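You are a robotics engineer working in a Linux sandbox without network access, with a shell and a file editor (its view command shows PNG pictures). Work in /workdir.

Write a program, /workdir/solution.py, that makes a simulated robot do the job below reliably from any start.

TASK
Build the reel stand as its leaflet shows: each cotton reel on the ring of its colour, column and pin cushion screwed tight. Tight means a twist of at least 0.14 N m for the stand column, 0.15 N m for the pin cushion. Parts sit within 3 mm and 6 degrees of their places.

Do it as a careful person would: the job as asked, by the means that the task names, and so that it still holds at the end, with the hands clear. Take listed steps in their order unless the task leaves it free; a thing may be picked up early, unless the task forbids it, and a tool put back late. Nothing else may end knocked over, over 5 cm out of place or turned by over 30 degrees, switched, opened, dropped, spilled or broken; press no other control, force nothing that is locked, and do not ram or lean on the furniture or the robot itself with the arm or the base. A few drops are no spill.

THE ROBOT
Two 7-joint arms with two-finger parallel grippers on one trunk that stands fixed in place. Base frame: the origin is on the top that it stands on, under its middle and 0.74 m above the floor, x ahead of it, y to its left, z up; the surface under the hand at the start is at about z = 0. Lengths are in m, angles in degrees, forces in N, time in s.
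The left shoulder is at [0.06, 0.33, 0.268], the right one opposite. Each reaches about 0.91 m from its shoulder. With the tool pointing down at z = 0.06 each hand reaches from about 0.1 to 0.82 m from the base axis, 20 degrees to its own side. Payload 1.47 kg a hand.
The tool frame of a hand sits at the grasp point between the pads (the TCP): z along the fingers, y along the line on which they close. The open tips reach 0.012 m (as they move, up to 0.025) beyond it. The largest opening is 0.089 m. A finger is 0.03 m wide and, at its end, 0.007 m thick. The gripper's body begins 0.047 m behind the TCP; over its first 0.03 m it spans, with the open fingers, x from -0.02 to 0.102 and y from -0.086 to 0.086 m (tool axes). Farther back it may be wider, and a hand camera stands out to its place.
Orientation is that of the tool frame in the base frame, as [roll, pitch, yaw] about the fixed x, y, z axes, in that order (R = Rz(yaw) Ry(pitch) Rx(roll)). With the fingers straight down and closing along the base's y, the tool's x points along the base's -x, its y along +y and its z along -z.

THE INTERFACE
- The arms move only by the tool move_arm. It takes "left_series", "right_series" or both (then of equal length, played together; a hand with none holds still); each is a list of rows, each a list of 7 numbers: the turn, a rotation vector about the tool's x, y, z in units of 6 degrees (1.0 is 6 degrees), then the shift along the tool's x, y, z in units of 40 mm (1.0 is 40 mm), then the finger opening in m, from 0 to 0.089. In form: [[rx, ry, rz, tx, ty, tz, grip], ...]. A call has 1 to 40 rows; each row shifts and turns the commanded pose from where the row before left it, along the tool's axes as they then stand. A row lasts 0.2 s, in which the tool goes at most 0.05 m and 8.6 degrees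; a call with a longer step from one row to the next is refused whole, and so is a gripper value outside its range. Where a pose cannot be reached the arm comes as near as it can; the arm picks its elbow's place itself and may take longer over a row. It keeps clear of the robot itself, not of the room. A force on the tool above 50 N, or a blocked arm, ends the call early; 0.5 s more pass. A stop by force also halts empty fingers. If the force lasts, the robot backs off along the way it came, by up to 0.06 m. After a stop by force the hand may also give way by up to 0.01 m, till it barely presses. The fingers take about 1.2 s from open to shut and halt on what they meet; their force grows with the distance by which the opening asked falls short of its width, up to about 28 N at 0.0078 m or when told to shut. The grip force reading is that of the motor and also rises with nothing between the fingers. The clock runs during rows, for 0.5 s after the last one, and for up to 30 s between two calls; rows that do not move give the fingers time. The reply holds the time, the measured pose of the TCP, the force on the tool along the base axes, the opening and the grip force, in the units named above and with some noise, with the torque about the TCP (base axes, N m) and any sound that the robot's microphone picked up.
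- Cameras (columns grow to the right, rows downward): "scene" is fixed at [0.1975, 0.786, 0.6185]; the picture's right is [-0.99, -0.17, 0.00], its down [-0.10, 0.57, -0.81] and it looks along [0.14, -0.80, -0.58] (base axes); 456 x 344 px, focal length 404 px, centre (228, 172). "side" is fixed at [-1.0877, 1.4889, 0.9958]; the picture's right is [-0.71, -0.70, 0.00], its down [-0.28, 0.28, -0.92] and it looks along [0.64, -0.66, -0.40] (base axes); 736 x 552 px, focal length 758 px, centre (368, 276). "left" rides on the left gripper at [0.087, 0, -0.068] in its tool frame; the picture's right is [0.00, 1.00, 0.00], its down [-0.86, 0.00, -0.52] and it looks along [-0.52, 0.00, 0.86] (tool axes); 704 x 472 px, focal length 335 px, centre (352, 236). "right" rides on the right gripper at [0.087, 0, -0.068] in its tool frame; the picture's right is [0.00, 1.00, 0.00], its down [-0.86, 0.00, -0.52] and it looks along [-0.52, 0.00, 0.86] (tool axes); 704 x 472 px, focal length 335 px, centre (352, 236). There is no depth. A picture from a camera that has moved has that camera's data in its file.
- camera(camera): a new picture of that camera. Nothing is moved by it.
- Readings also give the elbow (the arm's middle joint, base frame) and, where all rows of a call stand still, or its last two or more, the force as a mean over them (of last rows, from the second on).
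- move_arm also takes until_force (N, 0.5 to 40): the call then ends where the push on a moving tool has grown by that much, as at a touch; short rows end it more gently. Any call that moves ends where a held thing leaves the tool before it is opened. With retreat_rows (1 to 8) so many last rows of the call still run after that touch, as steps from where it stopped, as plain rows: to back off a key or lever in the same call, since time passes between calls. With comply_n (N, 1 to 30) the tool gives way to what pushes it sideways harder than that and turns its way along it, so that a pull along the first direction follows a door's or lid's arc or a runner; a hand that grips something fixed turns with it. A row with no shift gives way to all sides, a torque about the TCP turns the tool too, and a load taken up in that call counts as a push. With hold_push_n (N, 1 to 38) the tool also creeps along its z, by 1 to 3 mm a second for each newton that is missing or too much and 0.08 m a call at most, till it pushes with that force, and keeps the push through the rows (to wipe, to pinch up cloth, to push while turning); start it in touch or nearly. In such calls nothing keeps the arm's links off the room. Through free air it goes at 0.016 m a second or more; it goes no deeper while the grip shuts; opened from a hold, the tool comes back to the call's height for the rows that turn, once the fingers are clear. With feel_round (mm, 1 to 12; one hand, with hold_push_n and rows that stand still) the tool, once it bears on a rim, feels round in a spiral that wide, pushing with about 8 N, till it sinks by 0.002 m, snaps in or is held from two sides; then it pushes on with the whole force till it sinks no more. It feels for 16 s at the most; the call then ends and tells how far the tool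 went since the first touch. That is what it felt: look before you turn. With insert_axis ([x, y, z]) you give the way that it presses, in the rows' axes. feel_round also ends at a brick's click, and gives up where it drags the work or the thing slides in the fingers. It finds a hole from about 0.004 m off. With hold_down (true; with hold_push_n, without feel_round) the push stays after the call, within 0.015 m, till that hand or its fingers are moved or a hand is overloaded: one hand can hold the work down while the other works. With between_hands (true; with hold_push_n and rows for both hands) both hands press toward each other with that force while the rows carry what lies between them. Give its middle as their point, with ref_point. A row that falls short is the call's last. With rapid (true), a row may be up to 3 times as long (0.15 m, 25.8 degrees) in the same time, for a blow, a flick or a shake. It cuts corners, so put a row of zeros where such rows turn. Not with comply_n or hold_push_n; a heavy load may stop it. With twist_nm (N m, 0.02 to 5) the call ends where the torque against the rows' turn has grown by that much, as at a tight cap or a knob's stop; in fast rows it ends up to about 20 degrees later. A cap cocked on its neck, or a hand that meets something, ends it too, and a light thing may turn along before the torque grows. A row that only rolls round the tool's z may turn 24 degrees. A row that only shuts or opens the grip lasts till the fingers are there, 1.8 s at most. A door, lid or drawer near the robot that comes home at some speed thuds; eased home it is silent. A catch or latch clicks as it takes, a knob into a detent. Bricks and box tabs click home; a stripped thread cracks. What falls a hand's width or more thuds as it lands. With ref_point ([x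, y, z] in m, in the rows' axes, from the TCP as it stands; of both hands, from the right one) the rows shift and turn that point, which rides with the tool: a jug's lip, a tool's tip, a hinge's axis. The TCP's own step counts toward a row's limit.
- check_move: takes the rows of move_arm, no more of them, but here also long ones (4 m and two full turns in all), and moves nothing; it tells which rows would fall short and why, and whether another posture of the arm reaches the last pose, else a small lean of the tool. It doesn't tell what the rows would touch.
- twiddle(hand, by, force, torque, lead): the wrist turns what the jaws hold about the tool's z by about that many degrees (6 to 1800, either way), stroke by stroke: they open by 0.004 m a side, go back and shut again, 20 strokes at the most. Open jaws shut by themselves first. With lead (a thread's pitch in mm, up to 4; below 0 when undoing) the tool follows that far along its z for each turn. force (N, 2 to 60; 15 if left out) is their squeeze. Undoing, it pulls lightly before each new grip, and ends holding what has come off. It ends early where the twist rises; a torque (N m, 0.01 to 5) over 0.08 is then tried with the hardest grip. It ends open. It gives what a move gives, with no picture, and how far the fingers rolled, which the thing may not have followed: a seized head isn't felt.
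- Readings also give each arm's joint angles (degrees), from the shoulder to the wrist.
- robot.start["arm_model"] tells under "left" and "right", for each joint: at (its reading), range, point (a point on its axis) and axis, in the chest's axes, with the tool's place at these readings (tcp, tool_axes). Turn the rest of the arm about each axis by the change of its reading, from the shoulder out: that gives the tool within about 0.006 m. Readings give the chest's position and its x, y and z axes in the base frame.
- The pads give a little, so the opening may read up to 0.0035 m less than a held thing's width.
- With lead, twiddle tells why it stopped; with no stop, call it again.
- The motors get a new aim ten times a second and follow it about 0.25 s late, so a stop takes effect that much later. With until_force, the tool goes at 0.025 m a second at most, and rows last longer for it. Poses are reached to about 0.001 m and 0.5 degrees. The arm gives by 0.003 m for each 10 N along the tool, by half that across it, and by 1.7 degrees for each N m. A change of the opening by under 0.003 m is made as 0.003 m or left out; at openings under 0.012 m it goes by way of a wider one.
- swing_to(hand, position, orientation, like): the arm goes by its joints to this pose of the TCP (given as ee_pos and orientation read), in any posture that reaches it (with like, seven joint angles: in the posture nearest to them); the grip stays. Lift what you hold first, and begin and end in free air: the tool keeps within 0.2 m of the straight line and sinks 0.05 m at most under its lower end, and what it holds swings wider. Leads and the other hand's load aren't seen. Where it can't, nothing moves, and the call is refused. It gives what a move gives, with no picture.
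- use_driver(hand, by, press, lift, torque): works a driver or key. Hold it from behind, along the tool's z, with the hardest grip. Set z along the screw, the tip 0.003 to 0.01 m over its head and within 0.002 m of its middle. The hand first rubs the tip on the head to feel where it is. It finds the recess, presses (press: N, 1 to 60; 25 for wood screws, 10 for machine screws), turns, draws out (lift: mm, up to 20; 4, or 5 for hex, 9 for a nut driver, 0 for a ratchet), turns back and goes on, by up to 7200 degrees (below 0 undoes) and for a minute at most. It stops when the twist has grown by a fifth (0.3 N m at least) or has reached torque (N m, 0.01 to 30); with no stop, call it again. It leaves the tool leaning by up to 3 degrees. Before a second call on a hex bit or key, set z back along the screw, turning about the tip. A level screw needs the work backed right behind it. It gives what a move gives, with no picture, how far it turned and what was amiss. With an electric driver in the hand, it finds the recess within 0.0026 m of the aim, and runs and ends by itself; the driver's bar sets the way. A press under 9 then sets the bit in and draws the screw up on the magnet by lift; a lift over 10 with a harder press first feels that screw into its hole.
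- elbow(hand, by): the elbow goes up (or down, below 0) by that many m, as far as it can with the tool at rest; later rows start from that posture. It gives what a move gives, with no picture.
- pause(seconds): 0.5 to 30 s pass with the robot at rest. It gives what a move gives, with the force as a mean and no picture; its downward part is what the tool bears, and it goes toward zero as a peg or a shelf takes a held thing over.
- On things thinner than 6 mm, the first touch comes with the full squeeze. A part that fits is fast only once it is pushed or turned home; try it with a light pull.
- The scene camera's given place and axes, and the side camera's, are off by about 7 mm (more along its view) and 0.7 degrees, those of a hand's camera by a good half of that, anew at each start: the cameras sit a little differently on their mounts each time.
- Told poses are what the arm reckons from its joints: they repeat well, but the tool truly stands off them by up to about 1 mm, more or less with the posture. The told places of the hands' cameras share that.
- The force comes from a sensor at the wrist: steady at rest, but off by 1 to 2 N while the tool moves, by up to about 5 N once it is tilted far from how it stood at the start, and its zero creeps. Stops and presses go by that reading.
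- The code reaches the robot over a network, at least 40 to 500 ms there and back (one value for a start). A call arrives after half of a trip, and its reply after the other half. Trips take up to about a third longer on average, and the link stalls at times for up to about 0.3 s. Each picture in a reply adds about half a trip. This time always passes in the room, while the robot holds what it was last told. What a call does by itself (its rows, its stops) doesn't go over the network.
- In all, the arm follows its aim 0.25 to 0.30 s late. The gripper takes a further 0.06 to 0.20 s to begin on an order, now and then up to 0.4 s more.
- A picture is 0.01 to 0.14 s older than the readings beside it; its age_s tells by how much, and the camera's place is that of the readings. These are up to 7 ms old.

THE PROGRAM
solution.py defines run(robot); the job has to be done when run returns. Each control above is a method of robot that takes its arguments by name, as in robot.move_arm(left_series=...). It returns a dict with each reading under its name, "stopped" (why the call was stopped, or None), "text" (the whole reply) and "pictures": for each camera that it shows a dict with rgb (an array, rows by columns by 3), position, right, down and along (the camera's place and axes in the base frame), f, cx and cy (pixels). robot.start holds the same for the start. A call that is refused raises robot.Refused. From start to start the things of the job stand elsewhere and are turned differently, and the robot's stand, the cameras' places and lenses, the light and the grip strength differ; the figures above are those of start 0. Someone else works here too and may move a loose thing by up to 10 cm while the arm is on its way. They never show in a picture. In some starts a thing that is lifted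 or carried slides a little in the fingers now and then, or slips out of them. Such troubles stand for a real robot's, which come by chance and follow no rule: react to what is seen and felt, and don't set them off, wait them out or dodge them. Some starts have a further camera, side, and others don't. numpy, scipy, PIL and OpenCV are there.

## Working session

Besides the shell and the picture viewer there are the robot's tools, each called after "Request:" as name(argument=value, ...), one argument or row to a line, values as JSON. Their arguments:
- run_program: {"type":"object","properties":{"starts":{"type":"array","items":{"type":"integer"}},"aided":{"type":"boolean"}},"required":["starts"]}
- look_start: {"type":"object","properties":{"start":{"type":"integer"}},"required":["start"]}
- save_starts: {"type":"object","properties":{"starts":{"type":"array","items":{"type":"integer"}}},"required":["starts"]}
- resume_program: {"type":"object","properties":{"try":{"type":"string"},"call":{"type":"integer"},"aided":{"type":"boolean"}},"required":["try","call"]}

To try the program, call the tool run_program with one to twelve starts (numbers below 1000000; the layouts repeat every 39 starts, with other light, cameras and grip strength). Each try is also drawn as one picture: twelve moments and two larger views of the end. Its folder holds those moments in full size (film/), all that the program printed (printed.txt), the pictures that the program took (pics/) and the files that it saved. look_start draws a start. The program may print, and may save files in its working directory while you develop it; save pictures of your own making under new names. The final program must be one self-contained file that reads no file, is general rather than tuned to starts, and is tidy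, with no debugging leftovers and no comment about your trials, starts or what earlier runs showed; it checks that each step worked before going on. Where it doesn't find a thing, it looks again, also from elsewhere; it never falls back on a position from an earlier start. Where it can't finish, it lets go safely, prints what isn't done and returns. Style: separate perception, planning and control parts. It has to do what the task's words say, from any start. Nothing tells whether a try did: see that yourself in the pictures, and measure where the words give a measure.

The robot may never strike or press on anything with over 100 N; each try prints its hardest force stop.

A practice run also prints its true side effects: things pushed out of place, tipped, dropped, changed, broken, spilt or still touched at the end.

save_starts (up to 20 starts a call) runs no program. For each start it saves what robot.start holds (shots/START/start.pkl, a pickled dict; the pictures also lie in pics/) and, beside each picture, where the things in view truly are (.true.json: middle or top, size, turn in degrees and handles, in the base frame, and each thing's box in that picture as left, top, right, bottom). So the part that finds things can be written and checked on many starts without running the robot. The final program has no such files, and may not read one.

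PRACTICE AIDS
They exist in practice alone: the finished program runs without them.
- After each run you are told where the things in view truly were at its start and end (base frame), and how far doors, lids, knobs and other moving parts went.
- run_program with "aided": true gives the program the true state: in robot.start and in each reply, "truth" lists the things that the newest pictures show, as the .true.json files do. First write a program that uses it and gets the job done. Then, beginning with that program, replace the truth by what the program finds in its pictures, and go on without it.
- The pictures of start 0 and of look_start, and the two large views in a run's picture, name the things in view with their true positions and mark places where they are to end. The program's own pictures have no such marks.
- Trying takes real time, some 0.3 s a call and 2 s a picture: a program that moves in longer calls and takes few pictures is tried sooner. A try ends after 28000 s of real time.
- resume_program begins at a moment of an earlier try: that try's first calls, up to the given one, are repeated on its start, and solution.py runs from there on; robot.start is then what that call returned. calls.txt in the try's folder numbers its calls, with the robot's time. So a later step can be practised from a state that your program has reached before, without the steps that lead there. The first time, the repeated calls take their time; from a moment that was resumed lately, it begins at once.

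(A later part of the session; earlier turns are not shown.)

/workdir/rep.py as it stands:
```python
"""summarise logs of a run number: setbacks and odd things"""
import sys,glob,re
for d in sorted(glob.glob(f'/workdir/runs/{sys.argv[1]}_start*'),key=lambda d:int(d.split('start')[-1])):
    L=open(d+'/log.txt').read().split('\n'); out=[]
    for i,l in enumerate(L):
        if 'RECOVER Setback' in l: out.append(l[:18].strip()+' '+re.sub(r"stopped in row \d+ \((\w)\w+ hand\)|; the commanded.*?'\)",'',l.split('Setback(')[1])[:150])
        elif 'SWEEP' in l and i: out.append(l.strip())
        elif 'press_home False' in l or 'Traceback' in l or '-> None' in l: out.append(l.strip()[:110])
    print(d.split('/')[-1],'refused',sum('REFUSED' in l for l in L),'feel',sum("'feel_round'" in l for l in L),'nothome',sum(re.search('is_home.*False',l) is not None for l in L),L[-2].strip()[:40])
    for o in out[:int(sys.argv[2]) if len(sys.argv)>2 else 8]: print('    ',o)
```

```bash
cd /workdir; for s in 19 28 36 24 37; do echo == $s; grep -n "" runs/019_start$s/log.txt | sed -n '/PLAN cushion.*(None/,$p' | cut -c1-250 | grep -v " foot \[" | head -19; done; cat src/b1_model.py | sed -n 1,140p
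```

```text
== 19
248: 1376 c662 p149 PLAN cushion (393.5,-463.4,35.4) t5 az-83 -> (None, 'right', 'cost 0.5 lean 0 open 0.064') dt 0
249: 1380 c665 p150 confirmed cushion err(0.5,0.8,-2.6) tilt 5/0 m 0.64
250: 1388 c668 p150 shut right (393.5,-464.5,55.5) op 0.0507
251: 1393 c672 p151 inhand cushion 150 shift (0.5,0.0,-1.8) ang 2.2 m 0.53 err(-0.1,1.6,-0.6) tilt 2/5 | before err(-0.1,1.1,-2.4) tilt 0/5
253: 1398 c674 p151   reply right ['until_force'] (230.9,-180.5,191.1) op 0.0507 F [-0.8 -0.8  0.7] stopped in row 11 (right hand): TOUCH
254: 1398 c674 p151 press_home False z over seat (-0.2,-0.4,12.3)
256: 1400 c676 p152 onrim cushion 151 shift (-0.0,-0.7,-0.3) ang 0.6 m 0.53 err(0.0,0.8,-0.5) tilt 1/3 | before err(0.0,1.2,-0.2) tilt 0/3
257: 1406 c679 p152   reply right ['until_force'] (230.1,-180.1,190.9) op 0.0507 F [-0.9 -0.9  0.5] stopped in row 11 (right hand): TOUCH
258: 1406 c679 p152 press_home False z over seat (-0.1,0.5,11.8)
260: 1407 c681 p153 onrim cushion 152 shift (0.0,-0.2,0.2) ang 0.4 m 0.52 err(0.3,0.5,-0.5) tilt 0/2 | before err(0.3,0.5,-0.7) tilt 0/2
261: 1413 c682 p153   reply right ['hold_push_n', 'feel_round', 'insert_axis'] (231.1,-179.4,184.6) op 0.0507 F [-1.  -1.3  0.6] the right tool went since the first touch: [0.0005, 0.0001, -0.0062] | stopped in row 6 (right hand): it sank and bears a
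262: 1448 c685 p153   reply right ['hand', 'by', 'force', 'torque', 'lead'] (231.1,-180.0,185.8) op 0.0741 F [-0.4 -0.9  0.2] fingers rolled: 540.0 | strokes: 4
263: 1490 c686 p153   reply right ['hand', 'by', 'force', 'torque', 'lead'] (231.2,-179.4,184.6) op 0.0741 F [-0.3 -0.5  0. ] fingers rolled: 540.0 | strokes: 4
264: 1531 c687 p153   reply right ['hand', 'by', 'force', 'torque', 'lead'] (230.9,-179.8,184.7) op 0.0741 F [-0.4 -0.6  0. ] fingers rolled: 540.0 | strokes: 4
265: 1573 c688 p153   reply right ['hand', 'by', 'force', 'torque', 'lead'] (230.9,-179.3,184.1) op 0.0741 F [-0.2 -0.5  0.4] fingers rolled: 540.0 | strokes: 4
266: 1587 c689 p153   reply right ['hand', 'by', 'force', 'torque', 'lead'] (231.0,-179.4,184.7) op 0.0744 F [-0.2 -0.5  0.4] fingers rolled: 1.0 | strokes: 2 | stopped: the twist at the wrist rose to the torque asked for
267: 1600 c690 p153   reply right ['hand', 'by', 'force', 'torque', 'lead'] (231.2,-179.3,184.8) op 0.0733 F [-0.4 -0.7  0.2] fingers rolled: 10.0 | strokes: 2 | stopped: the twist at the wrist rose to the torque asked for
269: 1604 c694 p154 onmate cushion [153] off (-0.4,0.1,0.0) m 0.62 err(-0.3,-0.7,-0.5) tilt 1/0
270: 1604 c694 p154 is_home cushion True
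== 28
231: 1216 c597 p135 PLAN cushion (443.7,-475.9,27.5) t0 az0 -> (None, 'right', 'cost 0.3 lean 0 open 0.064') dt 0
232: 1218 c600 p136 confirmed cushion err(-0.3,0.1,-1.6) tilt 0/0 m 0.63
233: 1227 c603 p136 shut right (443.6,-475.9,48.1) op 0.0499
234: 1233 c608 p137 inhand cushion 136 shift (-0.2,0.2,-0.0) ang 0.1 m 0.55 err(-0.8,-1.1,-2.4) tilt 0/3 | before err(-0.8,-0.8,-2.4) tilt 0/3
236: 1238 c610 p137   reply right ['until_force'] (229.8,-128.3,191.4) op 0.0497 F [ 0.1  1.4 -0.3] stopped in row 12 (right hand): TOUCH
237: 1238 c610 p137 press_home False z over seat (-0.4,-0.1,10.2)
239: 1240 c612 p138 onrim cushion 137 shift (1.7,0.8,1.8) ang 0.5 m 0.53 err(1.2,-0.9,-0.5) tilt 0/3 | before err(-0.2,-1.6,-2.3) tilt 0/3
240: 1245 c615 p138   reply right ['until_force'] (227.5,-129.4,191.2) op 0.0497 F [ 0.1  1.  -0.3] stopped in row 11 (right hand): TOUCH
241: 1245 c615 p138 press_home False z over seat (-0.1,0.0,11.8)
243: 1246 c617 p139 onrim cushion 138 shift (-0.0,0.1,0.2) ang 0.2 m 0.52 err(1.0,-1.0,-0.5) tilt 0/3 | before err(0.9,-1.0,-0.7) tilt 0/3
244: 1256 c618 p139   reply right ['hold_push_n', 'feel_round', 'insert_axis'] (227.1,-129.3,181.7) op 0.0497 F [ 2.3  4.  -1.5] the right tool went since the first touch: [-0.0004, -0.0003, -0.0094] | stopped in row 6 (right hand): it sank and bears
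245: 1292 c622 p139   reply right ['hand', 'by', 'force', 'torque', 'lead'] (229.4,-128.4,185.6) op 0.0732 F [ 0.2  1.3 -0.4] fingers rolled: 540.0 | strokes: 4
246: 1333 c623 p139   reply right ['hand', 'by', 'force', 'torque', 'lead'] (228.6,-128.7,185.0) op 0.0737 F [ 0.   1.3 -0.5] fingers rolled: 540.0 | strokes: 4
247: 1374 c624 p139   reply right ['hand', 'by', 'force', 'torque', 'lead'] (228.9,-128.7,184.1) op 0.0737 F [ 0.   1.4 -0.1] fingers rolled: 540.0 | strokes: 4
248: 1416 c625 p139   reply right ['hand', 'by', 'force', 'torque', 'lead'] (228.3,-128.9,183.4) op 0.0737 F [ 0.4  1.2 -0.3] fingers rolled: 540.0 | strokes: 4
249: 1438 c626 p139   reply right ['hand', 'by', 'force', 'torque', 'lead'] (228.5,-128.8,183.8) op 0.0737 F [ 0.3  1.3 -0.2] fingers rolled: 1.0 | strokes: 2 | stopped: the twist at the wrist rose to the torque asked for
250: 1452 c627 p139   reply right ['hand', 'by', 'force', 'torque', 'lead'] (228.4,-128.7,184.1) op 0.0737 F [ 0.1  1.2 -0.2] fingers rolled: 1.0 | strokes: 2 | stopped: the twist at the wrist rose to the torque asked for
252: 1457 c631 p140 onmate cushion [139] off (-0.3,0.3,-0.3) m 0.60 err(-0.6,-0.5,-0.8) tilt 1/0
253: 1457 c631 p140 is_home cushion True
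== 36
224: 1018 c539 p122 PLAN cushion (206.9,-46.0,36.8) t1 az58 -> (None, 'right', 'cost 0.2 lean 0 open 0.064') dt 0
225: 1021 c542 p123 confirmed cushion err(-0.2,-0.0,-1.3) tilt 1/0 m 0.63
226: 1029 c545 p123 shut right (207.6,-45.7,57.4) op 0.0508
227: 1034 c550 p124 inhand cushion 123 shift (0.1,0.0,-0.0) ang 0.2 m 0.54 err(-0.2,0.1,-1.3) tilt 0/1 | before err(-0.3,0.2,-1.3) tilt 0/1
229: 1039 c552 p124   reply right ['until_force'] (342.6,15.3,191.4) op 0.0508 F [-0.1  0.6  0.4] stopped in row 12 (right hand): TOUCH
230: 1039 c552 p124 press_home False z over seat (-0.2,-0.2,10.2)
232: 1040 c554 p125 onrim cushion 124 shift (0.5,-1.2,1.4) ang 0.2 m 0.52 err(1.0,-0.8,0.5) tilt 0/1 | before err(0.5,0.3,-0.9) tilt 0/1
233: 1045 c557 p125   reply right ['until_force'] (342.4,16.0,192.4) op 0.0508 F [-0.2  0.3  1.3] stopped in row 11 (right hand): TOUCH
234: 1045 c557 p125 press_home False z over seat (0.2,-0.1,12.6)
236: 1046 c559 p126 onrim cushion 125 shift (-0.3,0.4,-0.6) ang 0.1 m 0.54 err(0.5,-0.5,-0.5) tilt 0/1 | before err(0.7,-0.9,0.1) tilt 0/1
237: 1051 c560 p126   reply right ['hold_push_n', 'feel_round', 'insert_axis'] (341.8,15.2,186.1) op 0.0508 F [ 3.9  1.7 -1.9] the right tool went since the first touch: [-0.0007, -0.0012, -0.0065] | stopped in row 6 (right hand): it sank and bears a
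238: 1091 c561 p126   reply right ['hand', 'by', 'force', 'torque', 'lead'] (342.1,14.9,183.5) op 0.0742 F [0.  0.8 0.4] fingers rolled: 540.0 | strokes: 4
239: 1132 c562 p126   reply right ['hand', 'by', 'force', 'torque', 'lead'] (341.6,14.9,181.8) op 0.0742 F [0.  0.7 0.2] fingers rolled: 540.0 | strokes: 4
240: 1173 c563 p126   reply right ['hand', 'by', 'force', 'torque', 'lead'] (342.0,15.0,180.1) op 0.0734 F [-0.2  0.7  0.1] fingers rolled: 540.0 | strokes: 4
241: 1214 c564 p126   reply right ['hand', 'by', 'force', 'torque', 'lead'] (341.6,15.0,177.7) op 0.0731 F [0.  1.  0.2] fingers rolled: 540.0 | strokes: 4
242: 1228 c565 p126   reply right ['hand', 'by', 'force', 'torque', 'lead'] (341.6,15.0,177.8) op 0.0734 F [0.1 0.5 0.3] fingers rolled: 16.0 | strokes: 2 | stopped: the twist at the wrist rose to the torque asked for
243: 1248 c566 p126   reply right ['hand', 'by', 'force', 'torque', 'lead'] (341.8,15.2,177.9) op 0.0727 F [0.  0.5 0.3] fingers rolled: 1.0 | strokes: 2 | stopped: the twist at the wrist rose to the torque asked for
245: 1252 c570 p127 onmate cushion [126] off (0.1,-0.4,0.1) m 0.57 err(0.3,-0.3,-0.4) tilt 1/0
246: 1252 c570 p127 is_home cushion True
== 24
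229: 1211 c560 p123 PLAN cushion (310.2,-223.2,36.2) t0 az0 -> (None, 'right', 'cost 0.6 lean 0 open 0.064') dt 0
230: 1214 c563 p124 confirmed cushion err(0.2,-0.2,-1.8) tilt 0/0 m 0.63
231: 1224 c566 p124 shut right (310.7,-223.2,56.2) op 0.0497
232: 1231 c571 p125 inhand cushion 124 shift (0.3,-0.2,0.0) ang 0.3 m 0.46 err(-0.2,0.3,-1.5) tilt 0/0 | before err(-0.4,0.2,-1.5) tilt 0/0
234: 1237 c573 p125   reply right ['until_force'] (300.3,1.9,185.2) op 0.0497 F [-0.4 -0.1  0.6] stopped in row 14 (right hand): TOUCH
235: 1237 c573 p125 press_home True z over seat (0.2,-0.0,4.7)
236: 1279 c574 p125   reply right ['hand', 'by', 'force', 'torque', 'lead'] (299.9,2.0,183.9) op 0.0732 F [-0.5  0.4  0.1] fingers rolled: 540.0 | strokes: 5
237: 1323 c575 p125   reply right ['hand', 'by', 'force', 'torque', 'lead'] (300.3,1.6,182.9) op 0.0732 F [-0.2  0.2  0.6] fingers rolled: 540.0 | strokes: 5
238: 1366 c576 p125   reply right ['hand', 'by', 'force', 'torque', 'lead'] (300.0,1.9,181.1) op 0.0732 F [-0.2  0.2  0.6] fingers rolled: 540.0 | strokes: 5
239: 1410 c577 p125   reply right ['hand', 'by', 'force', 'torque', 'lead'] (300.3,1.2,178.8) op 0.0732 F [-0.4  0.3  0.5] fingers rolled: 540.0 | strokes: 5
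240: 1424 c578 p125   reply right ['hand', 'by', 'force', 'torque', 'lead'] (300.0,1.3,179.0) op 0.0732 F [-0.1  0.2  0.4] fingers rolled: 10.0 | strokes: 2 | stopped: the twist at the wrist rose to the torque asked for
241: 1438 c579 p125   reply right ['hand', 'by', 'force', 'torque', 'lead'] (299.9,1.3,179.1) op 0.0720 F [0.  0.3 0.6] fingers rolled: 1.0 | strokes: 2 | stopped: the twist at the wrist rose to the torque asked for
243: 1442 c583 p126 onmate cushion [125] off (0.3,-0.2,-0.4) m 0.54 err(0.1,-0.1,-0.9) tilt 1/0
244: 1442 c583 p126 is_home cushion True
246: 1460 c593 p129 onmate dish [126, 127, 128] off (-0.4,-0.2,-0.1) m 0.68 err(0.6,-0.3,-0.6) tilt 1/0
247: 1460 c593 p129 is_home dish True
248: 1460 c593 p129 onmate cushion [126, 127, 128] off (-0.0,-0.2,-0.6) m 0.62 err(-0.1,-0.2,-1.1) tilt 0/0
249: 1460 c593 p129 is_home cushion True
250: 1460 c593 p129 onmate red reel [126, 127, 128] off (0.2,-0.7,0.4) m 0.62 err(-0.6,-0.0,0.4) tilt 1/0
== 37
236: 1330 c605 p128 PLAN cushion (344.8,-167.0,36.8) t0 az0 -> (None, 'right', 'cost 0.2 lean 0 open 0.064') dt 0
237: 1333 c608 p129 confirmed cushion err(-0.0,-0.1,-1.2) tilt 0/0 m 0.63
238: 1343 c611 p129 shut right (345.6,-166.8,57.3) op 0.0500
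239: 1350 c616 p130 inhand cushion 129 shift (0.1,0.1,0.0) ang 0.1 m 0.54 err(0.7,-0.5,-1.1) tilt 0/1 | before err(0.6,-0.4,-1.1) tilt 0/1
241: 1356 c618 p130   reply right ['until_force'] (252.1,-13.5,186.5) op 0.0495 F [-0.5 -0.2  0.6] stopped in row 14 (right hand): TOUCH
242: 1356 c618 p130 press_home True z over seat (-0.2,0.0,5.5)
243: 1398 c619 p130   reply right ['hand', 'by', 'force', 'torque', 'lead'] (251.8,-13.2,185.1) op 0.0732 F [ 0.   0.  -0.1] fingers rolled: 540.0 | strokes: 5
244: 1441 c620 p130   reply right ['hand', 'by', 'force', 'torque', 'lead'] (251.5,-13.5,183.2) op 0.0732 F [ 0.1  0.3 -0.1] fingers rolled: 540.0 | strokes: 5
245: 1485 c621 p130   reply right ['hand', 'by', 'force', 'torque', 'lead'] (251.1,-12.9,180.1) op 0.0727 F [-0.2  0.1 -0.4] fingers rolled: 540.0 | strokes: 5
246: 1529 c622 p130   reply right ['hand', 'by', 'force', 'torque', 'lead'] (251.9,-13.0,177.6) op 0.0727 F [-0.1  0.1 -0.4] fingers rolled: 540.0 | strokes: 5
247: 1543 c623 p130   reply right ['hand', 'by', 'force', 'torque', 'lead'] (251.9,-13.2,177.8) op 0.0727 F [ 0.   0.4 -0.3] fingers rolled: 1.0 | strokes: 2 | stopped: the twist at the wrist rose to the torque asked for
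248: 1556 c624 p130   reply right ['hand', 'by', 'force', 'torque', 'lead'] (251.8,-13.4,177.9) op 0.0727 F [-0.1  0.2 -0.3] fingers rolled: 1.0 | strokes: 2 | stopped: the twist at the wrist rose to the torque asked for
250: 1560 c628 p131 onmate cushion [130] off (-0.3,-0.0,-0.2) m 0.58 err(0.7,-1.1,-0.7) tilt 0/0
251: 1560 c628 p131 is_home cushion True
253: 1578 c638 p134 onmate dish [131, 132, 133] off (-0.3,-0.5,0.2) m 0.78 err(-0.1,-0.5,-0.3) tilt 1/0
254: 1578 c638 p134 is_home dish True
255: 1578 c638 p134 onmate cushion [131, 132, 133] off (-0.1,0.1,-0.4) m 0.66 err(0.3,-0.7,-0.9) tilt 0/0
256: 1578 c638 p134 is_home cushion True
257: 1578 c638 p134 onmate red reel [131, 132, 133] off (0.3,-0.2,0.3) m 0.75 err(0.4,-0.2,0.3) tilt 0/0
# =============================================================================
# The things of the job. Each turned part has its origin in the middle of its
# underside, with z toward the end that is up in the finished stand.
# =============================================================================

COLOURS = ("red", "yellow", "green", "blue", "purple")


class Shape:
    """A turned body, from its outline: (radius, height, material up to the next point) in mm."""

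    CELL, BORDER = 0.25 * MM, 12 * MM

    def __init__(self, outline):
        self.outline = np.array([point[:2] for point in outline], float) * MM
        self.materials = [point[2] for point in outline]
        self.runs = np.roll(self.outline, -1, 0) - self.outline
        self.normals = unit(self.runs @ [[0, -1], [1, 0]])
        self.radius, self.height = self.outline.max(0)
        self.middle = np.array([0, 0, self.height / 2])
        self.bound = float(np.hypot(self.radius, self.height / 2))
        size = np.ceil((self.outline.max(0) + [self.BORDER, 2 * self.BORDER]) / self.CELL).astype(int)
        solid = np.zeros(size[::-1], np.uint8)
        cv2.fillPoly(solid, [np.round(16 * (self.outline + [0, self.BORDER]) / self.CELL).astype(np.int32)],
                     1, shift=4)
        self.field = self.CELL * (ndimage.distance_transform_edt(1 - solid) - ndimage.distance_transform_edt(solid)
                                  + solid)

    def distance(self, points):
        """Signed distance of points, given in the part's frame, from its surface."""
        flat = np.stack([points[..., 2] + self.BORDER, np.hypot(points[..., 0], points[..., 1])], -1) / self.CELL
        cells = np.clip(flat, 0, np.array(self.field.shape) - 1)
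        beyond = np.linalg.norm(flat - cells, axis=-1) * self.CELL
        cells = np.round(cells).astype(int)
        near = self.field[cells[..., 0], cells[..., 1]]
        return np.where(beyond > 0, np.maximum(near, 0.7 * near + beyond), near)

    def rings(self, count=12):
        """Points round every corner of the outline."""
        around = np.array([heading(a) for a in np.linspace(0, 360, count, endpoint=False)])
        return np.vstack([r * around + h * UP for r, h in self.outline if r > 0])


SHAPES = {
    "foot": Shape([(0, 0, "dark"), (76, 0, "dark"), (76, 26, "dark"), (4, 26, "yellow"), (4, 40, "yellow"),
                   (0, 40, "yellow")]),
    "peg": Shape([(0, 0, "wood"), (5.5, 0, "wood"), (5.5, 13, "wood"), (4, 15, "wood"), (0, 15, "wood")]),
    "column": Shape([(0, 14, "hole"), (4, 14, "hole"), (4, 0, "dark"), (16.7, 0, "dark"), (16.7, 7, "dark"),
                     (13.7, 12.5, "dark"), (13.7, 77, "dark"), (14.7, 86, "dark"), (14.7, 92, "dark"), (3, 92, "yellow"),
                     (3, 107.5, "yellow"), (1.8, 109, "yellow"), (0, 109, "yellow")]),
    "pin": Shape([(0, 0, "wood"), (2.8, 0, "wood"), (4, 1.8, "wood"), (4, 70.2, "wood"), (2.8, 72, "wood"),
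                  (0, 72, "wood")]),
    "reel": Shape([(4.6, 0, "wood"), (14.8, 0, "wood"), (14.8, 4.6, "thread"), (14.2, 5.6, "thread"),
                   (14.2, 38.4, "thread"), (14.8, 39.4, "wood"), (14.8, 44, "wood"), (4.6, 44, "hole")]),
    "thimble": Shape([(0, 17, "hole"), (6.5, 17, "hole"), (6.5, 0, "grey"), (9.5, 0, "grey"), (9.5, 1.5, "grey"),
                      (8.9, 3.5, "grey"), (8.3, 17.5, "grey"), (5, 22, "grey"), (0, 22, "grey")]),
    "dish": Shape([(3.3, 0, "wood"), (39.8, 0, "wood"), (39.8, 19, "wood"), (36.6, 19, "wood"), (36, 5, "wood"),
                   (3.3, 5, "hole")]),
    "cushion": Shape([(0, 12, "hole"), (3, 12, "hole"), (3, 0, "dark"), (11.5, 0, "dark"), (11.5, 20, "dark"),
                      (23.3, 28, "dark"), (23.3, 32.5, "red"), (25.4, 39, "red"), (24.6, 45, "red"),
                      (20, 51.5, "red"), (11, 55.8, "red"), (0, 57, "red")]),
}

FOOT_TOP, COLUMN_BODY = 26 * MM, 92 * MM
RING_CIRCLE, RING_RADIUS = 54 * MM, 18.6 * MM
RING_BEARINGS = {"green": 0, "yellow": 60, "red": 120, "purple": 240, "blue": 300}
PEG_BEARING = 180
BOARD_SIZE = np.array([0.28, 0.64, 0.009])
BLOCK_SIZE = np.array([0.04, 0.20, 0.024])
LEAFLET_SIZE = np.array([0.193, 0.42, 0.265])
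LEAFLET_LEAN = 0.153
LEAFLET_FACE = np.array([[0, -0.21, 0.003], [0, 0.21, 0.003], [LEAFLET_LEAN, 0.21, 0.265], [LEAFLET_LEAN, -0.21, 0.265]])
LEAFLET_NORMAL = unit([-LEAFLET_SIZE[2], 0, LEAFLET_LEAN])
BOARD_FRAME = 6 * MM
PIN_SPACING, PIN_DEPTH_IN_BLOCK = 40 * MM, 20 * MM


@dataclass(frozen=True)
class Fitting:
    """How a kind of part goes onto the stand; heights are those of its underside."""
    seat: float  # above the foot's top, when it is home
    entry: float  # above its seat, where it first meets its mate
    thread: float = 0.0  # above its seat, where its thread begins
    pitch: float = 0.0

    @property
    def way_in(self):
        """How far it can be pushed on from where it meets its mate."""
        return self.entry - self.thread


# In the order of the leaflet.
FITTINGS = {
    "column": Fitting(0, 14 * MM, 5 * MM, 1.25 * MM),
    "pin": Fitting(-18 * MM, 18 * MM),
    "reel": Fitting(0, 54 * MM),
    "thimble": Fitting(0, 15 * MM),
    "dish": Fitting(COLUMN_BODY, 17 * MM),
    "cushion": Fitting(COLUMN_BODY + 5 * MM, 12 * MM, 6 * MM, 1.0 * MM),
}
TIGHT = 0.24  # N m; well above the 0.14 and 0.15 that are asked for


def ring_place(colour):
    """The middle of a coloured ring in the foot's frame."""
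    return RING_CIRCLE * heading(RING_BEARINGS[colour]) + FOOT_TOP * UP


@dataclass(eq=False)
class Part:
    """A part; a pin's colour is that of the ring that it is meant for."""
    kind: str
    pose: np.ndarray
    colour: str = ""
    fitted: bool = False
    lost: bool = False

    @property
    def name(self):
        return f"pin for the {self.colour} ring" if self.kind == "pin" else f"{self.colour} {self.kind}".strip()

    @property
    def seat(self):
        """Its place in the foot's frame."""
        if self.kind in ("peg", "thimble"):
            return pose(RING_CIRCLE * heading(PEG_BEARING) + FOOT_TOP * UP)
        return pose((ring_place(self.colour) if self.colour else FOOT_TOP * UP) + FITTINGS[self.kind].seat * UP)

    @property
    def shape(self):
        return SHAPES[self.kind]

    @property
    def materials(self):
        return [self.colour if name == "thread" else name for name in self.shape.materials]

    @property
    def axis(self):
        return self.pose[:3, 2]
```

Request:
run_program(
  starts=[401,403,410,411,412,415,416],
  aided=true,
)

```text
start 401: the program ran to its end; ended at 1395 s after 619 calls; force stops 0; side effects: none; picture: runs/020_start401/film.png
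truly, at the start (base frame, m): round stand foot middle [0.34, -0.02, 0.03], turned -90.0 degrees; reel pin middle [0.415, 0.265, 0.049], turned -90.0 degrees; cotton reel middle [0.448, -0.03, 0.031], turned 154.0 degrees; reel pin middle [0.415, 0.225, 0.049], turned -90.0 degrees; cotton reel middle [0.217, -0.026, 0.031], turned 44.0 degrees; reel pin middle [0.415, 0.185, 0.049], turned -90.0 degrees; cotton reel middle [0.255, -0.158, 0.031], turned 30.0 degrees; reel pin middle [0.415, 0.145, 0.049], turned -90.0 degrees; cotton reel middle [0.4, -0.24, 0.031], turned 109.0 degrees; reel pin middle [0.415, 0.105, 0.049], turned -90.0 degrees; cotton reel middle [0.562, -0.291, 0.022], turned 20.0 degrees; steel thimble middle [0.361, -0.297, 0.02], turned -20.0 degrees; button dish middle [0.181, 0.191, 0.016], turned 45.0 degrees; stand column middle [0.347, 0.242, 0.025], turned 123.0 degrees; pin cushion middle [0.185, -0.192, 0.029], turned 136.0 degrees; reel stand board middle [0.34, -0.02, 0.005], turned -90.0 degrees
truly, at the end (base frame, m): round stand foot middle [0.34, -0.02, 0.03], turned -90.0 degrees; reel pin middle [0.313, -0.066, 0.053], turned -61.0 degrees; cotton reel middle [0.313, 0.028, 0.057], turned -102.0 degrees; reel pin middle [0.367, -0.066, 0.053], turned -180.0 degrees; cotton reel middle [0.367, 0.028, 0.057], turned -62.0 degrees; reel pin middle [0.394, -0.02, 0.053], turned -31.0 degrees; cotton reel middle [0.394, -0.019, 0.057], turned -123.0 degrees; reel pin middle [0.367, 0.027, 0.053], turned -135.0 degrees; cotton reel middle [0.367, -0.066, 0.057], turned 33.0 degrees; reel pin middle [0.313, 0.028, 0.053], turned 135.0 degrees; cotton reel middle [0.313, -0.065, 0.057], turned 36.0 degrees; steel thimble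 middle [0.286, -0.02, 0.046], turned -45.0 degrees; button dish middle [0.339, -0.02, 0.137], turned 44.0 degrees; stand column middle [0.34, -0.02, 0.09], turned -18.0 degrees; pin cushion middle [0.34, -0.02, 0.161], turned 130.0 degrees
Setback with the thimble: a swing ended early (stopped (right hand): the held thing left the tool; the commanded pose is now the measured one).
The reel stand is built.
robot time 1395 calls 619 pics 132 cpu 93

start 403: the program ran to its end; ended at 1396 s after 548 calls; force stops 0; side effects: none; picture: runs/020_start403/film.png
truly, at the start (base frame, m): round stand foot middle [0.337, 0.005, 0.03], turned -90.0 degrees; reel pin middle [0.41, 0.29, 0.049], turned -90.0 degrees; cotton reel middle [0.253, -0.355, 0.022], turned 62.0 degrees; reel pin middle [0.41, 0.25, 0.049], turned -90.0 degrees; cotton reel middle [0.345, -0.106, 0.031], turned -177.0 degrees; reel pin middle [0.411, 0.21, 0.049], turned -90.0 degrees; cotton reel middle [0.455, -0.31, 0.031], turned 151.0 degrees; reel pin middle [0.411, 0.17, 0.049], turned -90.0 degrees; cotton reel middle [0.404, -0.181, 0.031], turned -121.0 degrees; reel pin middle [0.411, 0.13, 0.049], turned -90.0 degrees; cotton reel middle [0.228, -0.069, 0.031], turned -101.0 degrees; steel thimble middle [0.432, -0.226, 0.02], turned 114.0 degrees; button dish middle [0.303, 0.293, 0.019], turned 41.0 degrees; stand column middle [0.144, 0.164, 0.016], turned -7.0 degrees; pin cushion middle [0.203, -0.171, 0.038], turned 28.0 degrees; pin block middle [0.411, 0.21, 0.021], turned -90.0 degrees
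truly, at the end (base frame, m): round stand foot middle [0.337, 0.005, 0.03], turned -90.0 degrees; reel pin middle [0.31, -0.042, 0.053], turned -90.0 degrees; cotton reel middle [0.309, 0.05, 0.057], turned -179.0 degrees; reel pin middle [0.364, -0.041, 0.053], turned -180.0 degrees; cotton reel middle [0.364, 0.052, 0.057], turned -58.0 degrees; reel pin middle [0.391, 0.005, 0.053], turned 0.0 degrees; cotton reel middle [0.391, 0.006, 0.057], turned 129.0 degrees; reel pin middle [0.364, 0.052, 0.053], turned 30.0 degrees; cotton reel middle [0.365, -0.041, 0.057], turned 135.0 degrees; reel pin middle [0.309, 0.051, 0.053], turned 106.0 degrees; cotton reel middle [0.31, -0.041, 0.057], turned 64.0 degrees; steel thimble middle [0.284, 0.005, 0.046], turned -126.0 degrees; button dish middle [0.337, 0.006, 0.137], turned 43.0 degrees; stand column middle [0.337, 0.005, 0.09], turned -22.0 degrees; pin cushion middle [0.337, 0.005, 0.161], turned 7.0 degrees
The reel stand is built.
robot time 1395 calls 548 pics 120 cpu 84

start 410: the program ran to its end; ended at 1307 s after 601 calls; force stops 0; side effects: none; picture: runs/020_start410/film.png
truly, at the start (base frame, m): round stand foot middle [0.273, -0.021, 0.03], turned -81.0 degrees; reel pin middle [0.37, 0.278, 0.049], turned -92.0 degrees; cotton reel middle [0.15, 0.006, 0.031], turned -79.0 degrees; reel pin middle [0.369, 0.238, 0.049], turned -92.0 degrees; cotton reel middle [0.417, -0.144, 0.031], turned -13.0 degrees; reel pin middle [0.368, 0.198, 0.049], turned -92.0 degrees; cotton reel middle [0.358, -0.251, 0.031], turned -80.0 degrees; reel pin middle [0.367, 0.158, 0.049], turned -92.0 degrees; cotton reel middle [0.45, -0.277, 0.014], turned 91.0 degrees; reel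 pin middle [0.365, 0.118, 0.049], turned -92.0 degrees; cotton reel middle [0.11, -0.164, 0.014], turned -101.0 degrees; steel thimble middle [0.158, 0.053, 0.02], turned -83.0 degrees; button dish middle [0.27, 0.194, 0.019], turned -102.0 degrees; stand column middle [0.205, 0.307, 0.024], turned -143.0 degrees; pin cushion middle [0.251, -0.273, 0.038], turned -159.0 degrees; pin block middle [0.368, 0.198, 0.021], turned -92.0 degrees
truly, at the end (base frame, m): round stand foot middle [0.274, -0.02, 0.03], turned -81.0 degrees; reel pin middle [0.254, -0.07, 0.053], turned -93.0 degrees; cotton reel middle [0.24, 0.022, 0.057], turned -3.0 degrees; reel pin middle [0.307, -0.062, 0.053], turned -108.0 degrees; cotton reel middle [0.293, 0.03, 0.057], turned 63.0 degrees; reel pin middle [0.327, -0.012, 0.053], turned -137.0 degrees; cotton reel middle [0.327, -0.012, 0.057], turned 175.0 degrees; reel pin middle [0.293, 0.03, 0.053], turned -62.0 degrees; cotton reel middle [0.308, -0.062, 0.057], turned -54.0 degrees; reel pin middle [0.239, 0.021, 0.053], turned -92.0 degrees; cotton reel middle [0.255, -0.07, 0.057], turned 175.0 degrees; steel thimble middle [0.221, -0.028, 0.046], turned -23.0 degrees; button dish middle [0.274, -0.021, 0.137], turned -99.0 degrees; stand column middle [0.274, -0.02, 0.09], turned -70.0 degrees; pin cushion middle [0.274, -0.02, 0.161], turned 171.0 degrees
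Setback with the column: it is not where it was.
The reel stand is built.
robot time 1307 calls 601 pics 134 cpu 90

start 411: the program ran to its end; ended at 1253 s after 564 calls; force stops 0; side effects: none; picture: runs/020_start411/film.png
truly, at the start (base frame, m): round stand foot middle [0.324, -0.093, 0.03], turned -93.0 degrees; reel pin middle [0.413, 0.188, 0.049], turned -93.0 degrees; cotton reel middle [0.343, -0.226, 0.031], turned -107.0 degrees; reel pin middle [0.411, 0.148, 0.049], turned -93.0 degrees; cotton reel middle [0.326, -0.469, 0.022], turned 73.0 degrees; reel pin middle [0.409, 0.108, 0.049], turned -93.0 degrees; cotton reel middle [0.198, -0.111, 0.031], turned -120.0 degrees; reel pin middle [0.407, 0.068, 0.049], turned -93.0 degrees; cotton reel middle [0.278, -0.352, 0.031], turned -95.0 degrees; reel pin middle [0.405, 0.028, 0.049], turned -93.0 degrees; cotton reel middle [0.401, -0.46, 0.022], turned -137.0 degrees; steel thimble middle [0.234, -0.301, 0.02], turned -77.0 degrees; button dish middle [0.205, 0.05, 0.019], turned -82.0 degrees; stand column middle [0.319, 0.192, 0.025], turned -73.0 degrees; pin cushion middle [0.183, -0.221, 0.038], turned -47.0 degrees; reel stand board middle [0.324, -0.093, 0.005], turned -93.0 degrees
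truly, at the end (base frame, m): round stand foot middle [0.324, -0.093, 0.03], turned -93.0 degrees; reel pin middle [0.295, -0.138, 0.053], turned -111.0 degrees; cotton reel middle [0.299, -0.045, 0.057], turned -3.0 degrees; reel pin middle [0.349, -0.14, 0.053], turned -134.0 degrees; cotton reel middle [0.353, -0.048, 0.057], turned 58.0 degrees; reel pin middle [0.378, -0.095, 0.053], turned -93.0 degrees; cotton reel middle [0.378, -0.095, 0.057], turned 166.0 degrees; reel pin middle [0.353, -0.047, 0.053], turned -94.0 degrees; cotton reel middle [0.35, -0.14, 0.057], turned 9.0 degrees; reel pin middle [0.3, -0.045, 0.053], turned -78.0 degrees; cotton reel middle [0.295, -0.137, 0.057], turned 163.0 degrees; steel thimble middle [0.271, -0.09, 0.046], turned 88.0 degrees; button dish middle [0.325, -0.093, 0.137], turned -79.0 degrees; stand column middle [0.324, -0.093, 0.09], turned -158.0 degrees; pin cushion middle [0.324, -0.093, 0.161], turned -42.0 degrees
The reel stand is built.
robot time 1253 calls 564 pics 126 cpu 87

start 412: the program ran to its end; ended at 1377 s after 567 calls; force stops 0; side effects: none; picture: runs/020_start412/film.png
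truly, at the start (base frame, m): round stand foot middle [0.331, -0.035, 0.03], turned -91.0 degrees; reel pin middle [0.41, 0.249, 0.049], turned -91.0 degrees; cotton reel middle [0.22, 0.064, 0.031], turned 164.0 degrees; reel pin middle [0.409, 0.209, 0.049], turned -91.0 degrees; cotton reel middle [0.194, -0.058, 0.031], turned 5.0 degrees; reel pin middle [0.409, 0.169, 0.049], turned -91.0 degrees; cotton reel middle [0.376, -0.15, 0.031], turned -103.0 degrees; reel pin middle [0.408, 0.129, 0.049], turned -91.0 degrees; cotton reel middle [0.155, -0.278, 0.014], turned 88.0 degrees; reel pin middle [0.408, 0.089, 0.049], turned -91.0 degrees; cotton reel middle [0.381, -0.393, 0.014], turned -12.0 degrees; steel thimble middle [0.377, -0.25, 0.02], turned -95.0 degrees; button dish middle [0.33, 0.145, 0.019], turned -173.0 degrees; stand column middle [0.437, 0.379, 0.016], turned -99.0 degrees; pin cushion middle [0.306, -0.375, 0.029], turned 69.0 degrees; reel stand board middle [0.331, -0.035, 0.005], turned -91.0 degrees
truly, at the end (base frame, m): round stand foot middle [0.331, -0.035, 0.03], turned -91.0 degrees; reel pin middle [0.304, -0.081, 0.053], turned -151.0 degrees; cotton reel middle [0.305, 0.012, 0.057], turned 63.0 degrees; reel pin middle [0.358, -0.082, 0.053], turned -122.0 degrees; cotton reel middle [0.358, 0.011, 0.057], turned -99.0 degrees; reel pin middle [0.385, -0.035, 0.053], turned -61.0 degrees; cotton reel middle [0.386, -0.035, 0.057], turned 2.0 degrees; reel pin middle [0.358, 0.012, 0.053], turned -60.0 degrees; cotton reel middle [0.358, -0.083, 0.057], turned -43.0 degrees; reel pin middle [0.304, 0.012, 0.053], turned 164.0 degrees; cotton reel middle [0.304, -0.081, 0.057], turned 155.0 degrees; steel thimble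 middle [0.277, -0.035, 0.046], turned -95.0 degrees; button dish middle [0.332, -0.035, 0.137], turned -175.0 degrees; stand column middle [0.331, -0.035, 0.09], turned -135.0 degrees; pin cushion middle [0.331, -0.035, 0.161], turned 43.0 degrees
The reel stand is built.
robot time 1377 calls 567 pics 126 cpu 68

start 415: the program ran to its end; ended at 1404 s after 605 calls; force stops 3, the hardest at 70 N; side effects: none; picture: runs/020_start415/film.png
truly, at the start (base frame, m): round stand foot middle [0.38, -0.028, 0.03], turned -94.0 degrees; reel pin middle [0.402, 0.279, 0.049], turned -89.0 degrees; cotton reel middle [0.412, -0.291, 0.031], turned -47.0 degrees; reel pin middle [0.403, 0.239, 0.049], turned -89.0 degrees; cotton reel middle [0.215, -0.046, 0.031], turned 171.0 degrees; reel pin middle [0.404, 0.199, 0.049], turned -89.0 degrees; cotton reel middle [0.203, -0.23, 0.031], turned -140.0 degrees; reel pin middle [0.405, 0.159, 0.049], turned -89.0 degrees; cotton reel middle [0.312, -0.218, 0.031], turned 14.0 degrees; reel pin middle [0.405, 0.119, 0.049], turned -89.0 degrees; cotton reel middle [0.456, -0.379, 0.022], turned -76.0 degrees; steel thimble middle [0.248, -0.141, 0.02], turned 113.0 degrees; button dish middle [0.212, 0.149, 0.019], turned -88.0 degrees; stand column middle [0.215, 0.245, 0.025], turned -137.0 degrees; pin cushion middle [0.2, -0.308, 0.038], turned -11.0 degrees; pin block middle [0.404, 0.199, 0.021], turned -89.0 degrees
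truly, at the end (base frame, m): round stand foot middle [0.38, -0.028, 0.03], turned -94.0 degrees; reel pin middle [0.35, -0.073, 0.053], turned -89.0 degrees; cotton reel middle [0.357, 0.019, 0.057], turned 64.0 degrees; reel pin middle [0.404, -0.077, 0.053], turned -104.0 degrees; cotton reel middle [0.41, 0.017, 0.057], turned -173.0 degrees; reel pin middle [0.434, -0.032, 0.053], turned -171.0 degrees; cotton reel middle [0.433, -0.032, 0.057], turned 160.0 degrees; reel pin middle [0.41, 0.016, 0.053], turned -164.0 degrees; cotton reel middle [0.405, -0.076, 0.057], turned -76.0 degrees; reel pin middle [0.356, 0.02, 0.053], turned -104.0 degrees; cotton reel middle [0.35, -0.072, 0.057], turned -135.0 degrees; steel thimble middle [0.326, -0.025, 0.046], turned 53.0 degrees; button dish middle [0.381, -0.029, 0.137], turned -88.0 degrees; stand column middle [0.38, -0.028, 0.09], turned 147.0 degrees; pin cushion middle [0.38, -0.028, 0.161], turned -16.0 degrees
Setback with the column: a swing ended early (stopped (right hand): the held thing left the tool; the commanded pose is now the measured one).
Setback with the column: a move ended early (stopped in row 5 (left hand): the force on the tool passed its limit at 52 N (the readings are from after the stop); the commanded pose is now the measured one).
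The reel stand is built.
robot time 1404 calls 605 pics 132 cpu 98

start 416: the program ran to its end; ended at 1391 s after 622 calls; force stops 0; side effects: none; picture: runs/020_start416/film.png
truly, at the start (base frame, m): round stand foot middle [0.22, -0.058, 0.03], turned 84.0 degrees; reel pin middle [0.425, 0.242, 0.049], turned -95.0 degrees; cotton reel middle [0.334, -0.41, 0.022], turned 76.0 degrees; reel pin middle [0.421, 0.202, 0.049], turned -95.0 degrees; cotton reel middle [0.339, -0.349, 0.031], turned -161.0 degrees; reel pin middle [0.418, 0.162, 0.049], turned -95.0 degrees; cotton reel middle [0.429, -0.332, 0.031], turned -52.0 degrees; reel pin middle [0.414, 0.122, 0.049], turned -95.0 degrees; cotton reel middle [0.339, -0.058, 0.031], turned 162.0 degrees; reel pin middle [0.411, 0.082, 0.049], turned -95.0 degrees; cotton reel middle [0.445, -0.272, 0.031], turned 12.0 degrees; steel thimble middle [0.325, -0.148, 0.02], turned 146.0 degrees; button dish middle [0.307, 0.094, 0.019], turned -141.0 degrees; stand column middle [0.098, 0.135, 0.016], turned -13.0 degrees; pin cushion middle [0.202, -0.309, 0.038], turned -166.0 degrees; pin block middle [0.418, 0.162, 0.021], turned -95.0 degrees
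truly, at the end (base frame, m): round stand foot middle [0.235, -0.06, 0.03], turned 82.0 degrees; reel pin middle [0.268, -0.017, 0.053], turned -96.0 degrees; cotton reel middle [0.257, -0.109, 0.057], turned -42.0 degrees; reel pin middle [0.215, -0.01, 0.053], turned -66.0 degrees; cotton reel middle [0.204, -0.103, 0.057], turned 171.0 degrees; reel pin middle [0.182, -0.053, 0.053], turned -51.0 degrees; cotton reel middle [0.182, -0.053, 0.057], turned -23.0 degrees; reel pin middle [0.203, -0.102, 0.053], turned -83.0 degrees; cotton reel middle [0.215, -0.011, 0.057], turned -107.0 degrees; reel pin middle [0.256, -0.11, 0.053], turned -94.0 degrees; cotton reel middle [0.269, -0.016, 0.057], turned -32.0 degrees; steel thimble middle [0.29, -0.068, 0.046], turned -79.0 degrees; button dish middle [0.236, -0.061, 0.137], turned -146.0 degrees; stand column middle [0.235, -0.06, 0.09], turned -179.0 degrees; pin cushion middle [0.235, -0.06, 0.161], turned -165.0 degrees
The reel stand is built.
robot time 1391 calls 622 pics 136 cpu 87
```

```bash
cd /workdir; python3 rep.py 020 12; grep -n "" runs/020_start415/log.txt | sed -n '/PLAN column/,/PLAN pin/p' | cut -c1-300 | head -50
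```

```text
020_start401 refused 0 feel 0 nothome 1 1395 c619 p132 END cpu 93
     898 c450 p101 RE 'a swing ended early (stopped (right hand): the held thing left the tool ['mount', 'fit', 'insert', 'bring_over_seat', 'approach', 'travel', 'swing']
020_start403 refused 0 feel 0 nothome 2 1395 c548 p120 END cpu 84
020_start410 refused 0 feel 0 nothome 5 1307 c601 p134 END cpu 90
     137 c77 p23 RECO 'it is not where it was') ['mount', 'take', 'confirm']
020_start411 refused 0 feel 0 nothome 4 1253 c564 p126 END cpu 87
020_start412 refused 0 feel 0 nothome 3 1377 c567 p126 END cpu 68
     554 c230 p55 press_home False z over seat (0.2,-0.5,16.0)
020_start415 refused 0 feel 0 nothome 3 1404 c605 p132 END cpu 98
     153 c81 p23 RECO 'a swing ended early (stopped (right hand): the held thing left the tool ['mount', 'set_down', 'approach', 'travel', 'swing']
     206 c110 p29 REC 'a move ended early (: the force on the tool passed its limit at 52 N (the readings are from after the stop) ['mount', 'set_down', 'glide']
020_start416 refused 0 feel 0 nothome 2 1391 c622 p136 END cpu 87
21:  129 c72 p22 PLAN column (216.1,244.2,23.9) t91 az133 -> (90, 'right', 'cost 3.8 lean 106 open 0.043') dt 6
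22:  140 c76 p23 confirmed column err(1.2,-0.7,-1.0) tilt 91/91 m 0.67
23:  148 c79 p23 shut right (210.7,249.7,38.9) op 0.0296
24:  153 c81 p23   reply right ['hand', 'position', 'orientation', 'like'] (269.7,210.4,94.4) op 0.0000 F [ 0.3  0.4 -0.4] stopped (right hand): the held thing left the tool
25:  153 c81 p23 RECOVER Setback('a swing ended early (stopped (right hand): the held thing left the tool; the commanded pose is now the measured one)') ['mount', 'set_down', 'approach', 'travel', 'swing']
26:  173 c93 p25 find column [23, 24] (169.1,341.4,18.7) m 0.44 err(0.1,-2.6,2.7) tilt 86/91
27:  181 c99 p27 find column [25, 26] (169.0,343.9,15.6) m 0.60 err(-0.0,-0.1,-0.4) tilt 91/91
28:  181 c99 p27 PLAN column (169.0,343.9,15.6) t91 az-147 -> (90, 'left', 'cost 6.1 lean 121 open 0.043') dt 5
29:  190 c102 p28 confirmed column err(-0.1,-0.1,-0.6) tilt 91/91 m 0.51
30:  198 c105 p28 shut left (176.4,348.6,29.1) op 0.0288
31:  203 c109 p29 inhand column 28 shift (0.1,-0.1,0.0) ang 0.2 m 0.09 err(-0.0,4.8,-8.0) tilt 90/162 | before err(0.1,4.7,-8.0) tilt 90/162
32:  206 c110 p29   reply left [] (317.0,199.6,62.1) op 0.0284 F [-0.4 -0.9  2. ] stops so far: 1, the hardest at 52 N | stopped in row 5 (left hand): the force on the tool passed its limit at 52 N (the readings are from after the stop)
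33:  206 c110 p29 RECOVER Setback('a move ended early (stopped in row 5 (left hand): the force on the tool passed its limit at 52 N (the readings are from after the stop); the commanded pose is now the measured one)') ['mount', 'set_down', 'glide']
34:  207 c111 p29   reply left ['seconds'] (316.9,199.8,62.1) op 0.0284 F [ 0.2 -0.7  0.2] stops so far: 1, the hardest at 52 N
35:  210 c112 p29   reply left [] (317.8,199.3,220.5) op 0.0284 F [ 0.2 -0.2 -0.4] stops so far: 1, the hardest at 52 N
36:  212 c113 p29   reply left ['hand', 'position', 'orientation', 'like'] (314.4,196.6,99.8) op 0.0284 F [ 0.2 -0.1 -0.4] stops so far: 1, the hardest at 52 N
37:  214 c114 p29   reply left ['seconds'] (314.3,196.4,99.7) op 0.0284 F [ 0.   0.1 -0.4] stops so far: 1, the hardest at 52 N
38:  214 c115 p30 inhand column 29 shift (-0.0,-0.2,-0.0) ang 0.1 m 0.05 err(-0.9,5.4,-10.9) tilt 90/160 | before err(-0.7,5.4,-10.9) tilt 90/160
39:  216 c116 p30   reply left [] (313.8,196.4,63.2) op 0.0284 F [0.1 0.1 0.3] stops so far: 2, the hardest at 52 N | stopped in row 5 (left hand): the force on the tool passed its limit at 50 N (the readings are from after the stop)
40:  217 c117 p30   reply left ['hand', 'position', 'orientation', 'like'] (315.9,121.0,101.8) op 0.0284 F [-0.1 -0.2 -0.9] stops so far: 2, the hardest at 52 N
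41:  219 c118 p30   reply left ['seconds'] (316.0,121.5,101.4) op 0.0284 F [ 0.   0.  -0.8] stops so far: 2, the hardest at 52 N
42:  219 c119 p31 inhand column 30 shift (0.0,-0.0,0.0) ang 0.1 m 0.09 err(-0.0,5.0,-11.9) tilt 88/158 | before err(-0.0,5.0,-11.9) tilt 88/158
43:  221 c120 p31   reply left [] (317.5,122.8,60.6) op 0.0284 F [-10.    8.4  37.9] stops so far: 2, the hardest at 52 N
44:  222 c121 p31   reply left [] (316.0,125.4,57.4) op 0.0284 F [-2.  -0.9 -1. ] stops so far: 3, the hardest at 70 N | stopped in row 1 (left hand): the force on the tool passed its limit at 70 N (the readings are from after the stop)
45:  223 c122 p31   reply left ['until_force'] (317.7,124.5,56.3) op 0.0284 F [ 0.   0.3 -0.2] stops so far: 3, the hardest at 70 N | stopped in row 3 (left hand): TOUCH
46:  224 c123 p31   reply left [] (317.8,123.8,57.1) op 0.0432 F [-0.1  1.1  2.2] stops so far: 3, the hardest at 70 N
47:  228 c124 p31   reply left [] (317.2,122.8,220.0) op 0.0432 F [ 0.  -0.1 -0.1] stops so far: 3, the hardest at 70 N
48:  230 c125 p31   reply left [] (317.2,122.7,219.8) op 0.0888 F [ 0.  -0.1 -0.1] stops so far: 3, the hardest at 70 N
49:  232 c126 p31   reply left ['hand', 'position', 'orientation', 'like'] (317.6,123.2,97.2) op 0.0888 F [-0.4  0.2 -0.2] stops so far: 3, the hardest at 70 N
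50:  233 c127 p31   reply left ['seconds'] (317.5,123.4,97.4) op 0.0888 F [-0.3  0.2 -0.4] stops so far: 3, the hardest at 70 N
51:  235 c129 p32   reply left ['hand', 'position', 'orientation', 'like'] (326.6,118.1,96.8) op 0.0888 F [ 0.2  0.1 -0.6] stops so far: 3, the hardest at 70 N
52:  236 c130 p32   reply left ['seconds'] (326.2,118.4,96.8) op 0.0888 F [ 0.   0.3 -0.4] stops so far: 3, the hardest at 70 N
53:  236 c131 p33 find column [31, 32] (322.7,142.2,25.0) m 0.61 err(-0.3,0.2,0.0) tilt 90/91
54:  236 c131 p33 PLAN column (322.7,142.2,25.0) t90 az-94 -> (0, 'left', 'cost 2.1 lean 45 open 0.043') dt 0
55:  239 c132 p33   reply left ['hand', 'position', 'orientation', 'like'] (279.6,-12.8,310.3) op 0.0888 F [ 0.   0.3 -0.5] stops so far: 3, the hardest at 70 N
56:  241 c133 p33   reply left ['hand', 'position', 'orientation', 'like'] (322.5,130.3,98.8) op 0.0888 F [ 0.2  0.3 -0.6] stops so far: 3, the hardest at 70 N
57:  242 c134 p33   reply left ['seconds'] (322.4,129.8,99.0) op 0.0888 F [ 0.2  0.1 -0.6] stops so far: 3, the hardest at 70 N
58:  242 c135 p34 confirmed column err(-0.3,0.1,0.1) tilt 90/91 m 0.65
59:  244 c136 p34   reply left [] (322.4,129.8,98.9) op 0.0428 F [ 0.1  0.1 -0.7] stops so far: 3, the hardest at 70 N
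60:  248 c137 p34   reply left ['until_force'] (322.5,129.9,39.6) op 0.0428 F [ 0.3 -0.1 -0.7] stops so far: 3, the hardest at 70 N
61:  250 c138 p34   reply left [] (322.4,129.8,39.7) op 0.0288 F [ 0.7 -0.1 -0.8] stops so far: 3, the hardest at 70 N
62:  250 c138 p34 shut left (322.4,129.8,39.7) op 0.0288
63:  252 c139 p34   reply left [] (322.1,130.3,100.3) op 0.0288 F [ 0.4 -0.2 -1.1] stops so far: 3, the hardest at 70 N
64:  253 c140 p34   reply left [] (321.7,128.2,98.7) op 0.0288 F [ 0.3  0.1 -0.2] stops so far: 3, the hardest at 70 N
65:  255 c141 p34   reply left ['hand', 'position', 'orientation', 'like'] (308.9,139.5,366.1) op 0.0288 F [ 0.  -0.3 -0.3] stops so far: 3, the hardest at 70 N
66:  257 c142 p34   reply left ['hand', 'position', 'orientation', 'like'] (303.3,260.3,135.7) op 0.0288 F [ 0.5  0.  -0.4] stops so far: 3, the hardest at 70 N
67:  259 c143 p34   reply left ['seconds'] (303.2,260.4,135.5) op 0.0288 F [ 0.5  0.1 -0.4] stops so far: 3, the hardest at 70 N
68:  259 c144 p35 inhand column 34 shift (0.1,0.1,0.0) ang 0.2 m 0.42 err(0.3,0.8,0.0) tilt 0/1 | before err(0.2,0.8,0.1) tilt 0/1
69:  261 c145 p35   reply left [] (302.6,260.5,84.3) op 0.0288 F [ 0.3  0.  -0.6] stops so far: 3, the hardest at 70 N
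70:  264 c146 p35   reply left ['until_force'] (303.4,260.3,76.2) op 0.0288 F [0.3 0.2 0.5] stops so far: 3, the hardest at 70 N | stopped in row 11 (left hand): TOUCH
```

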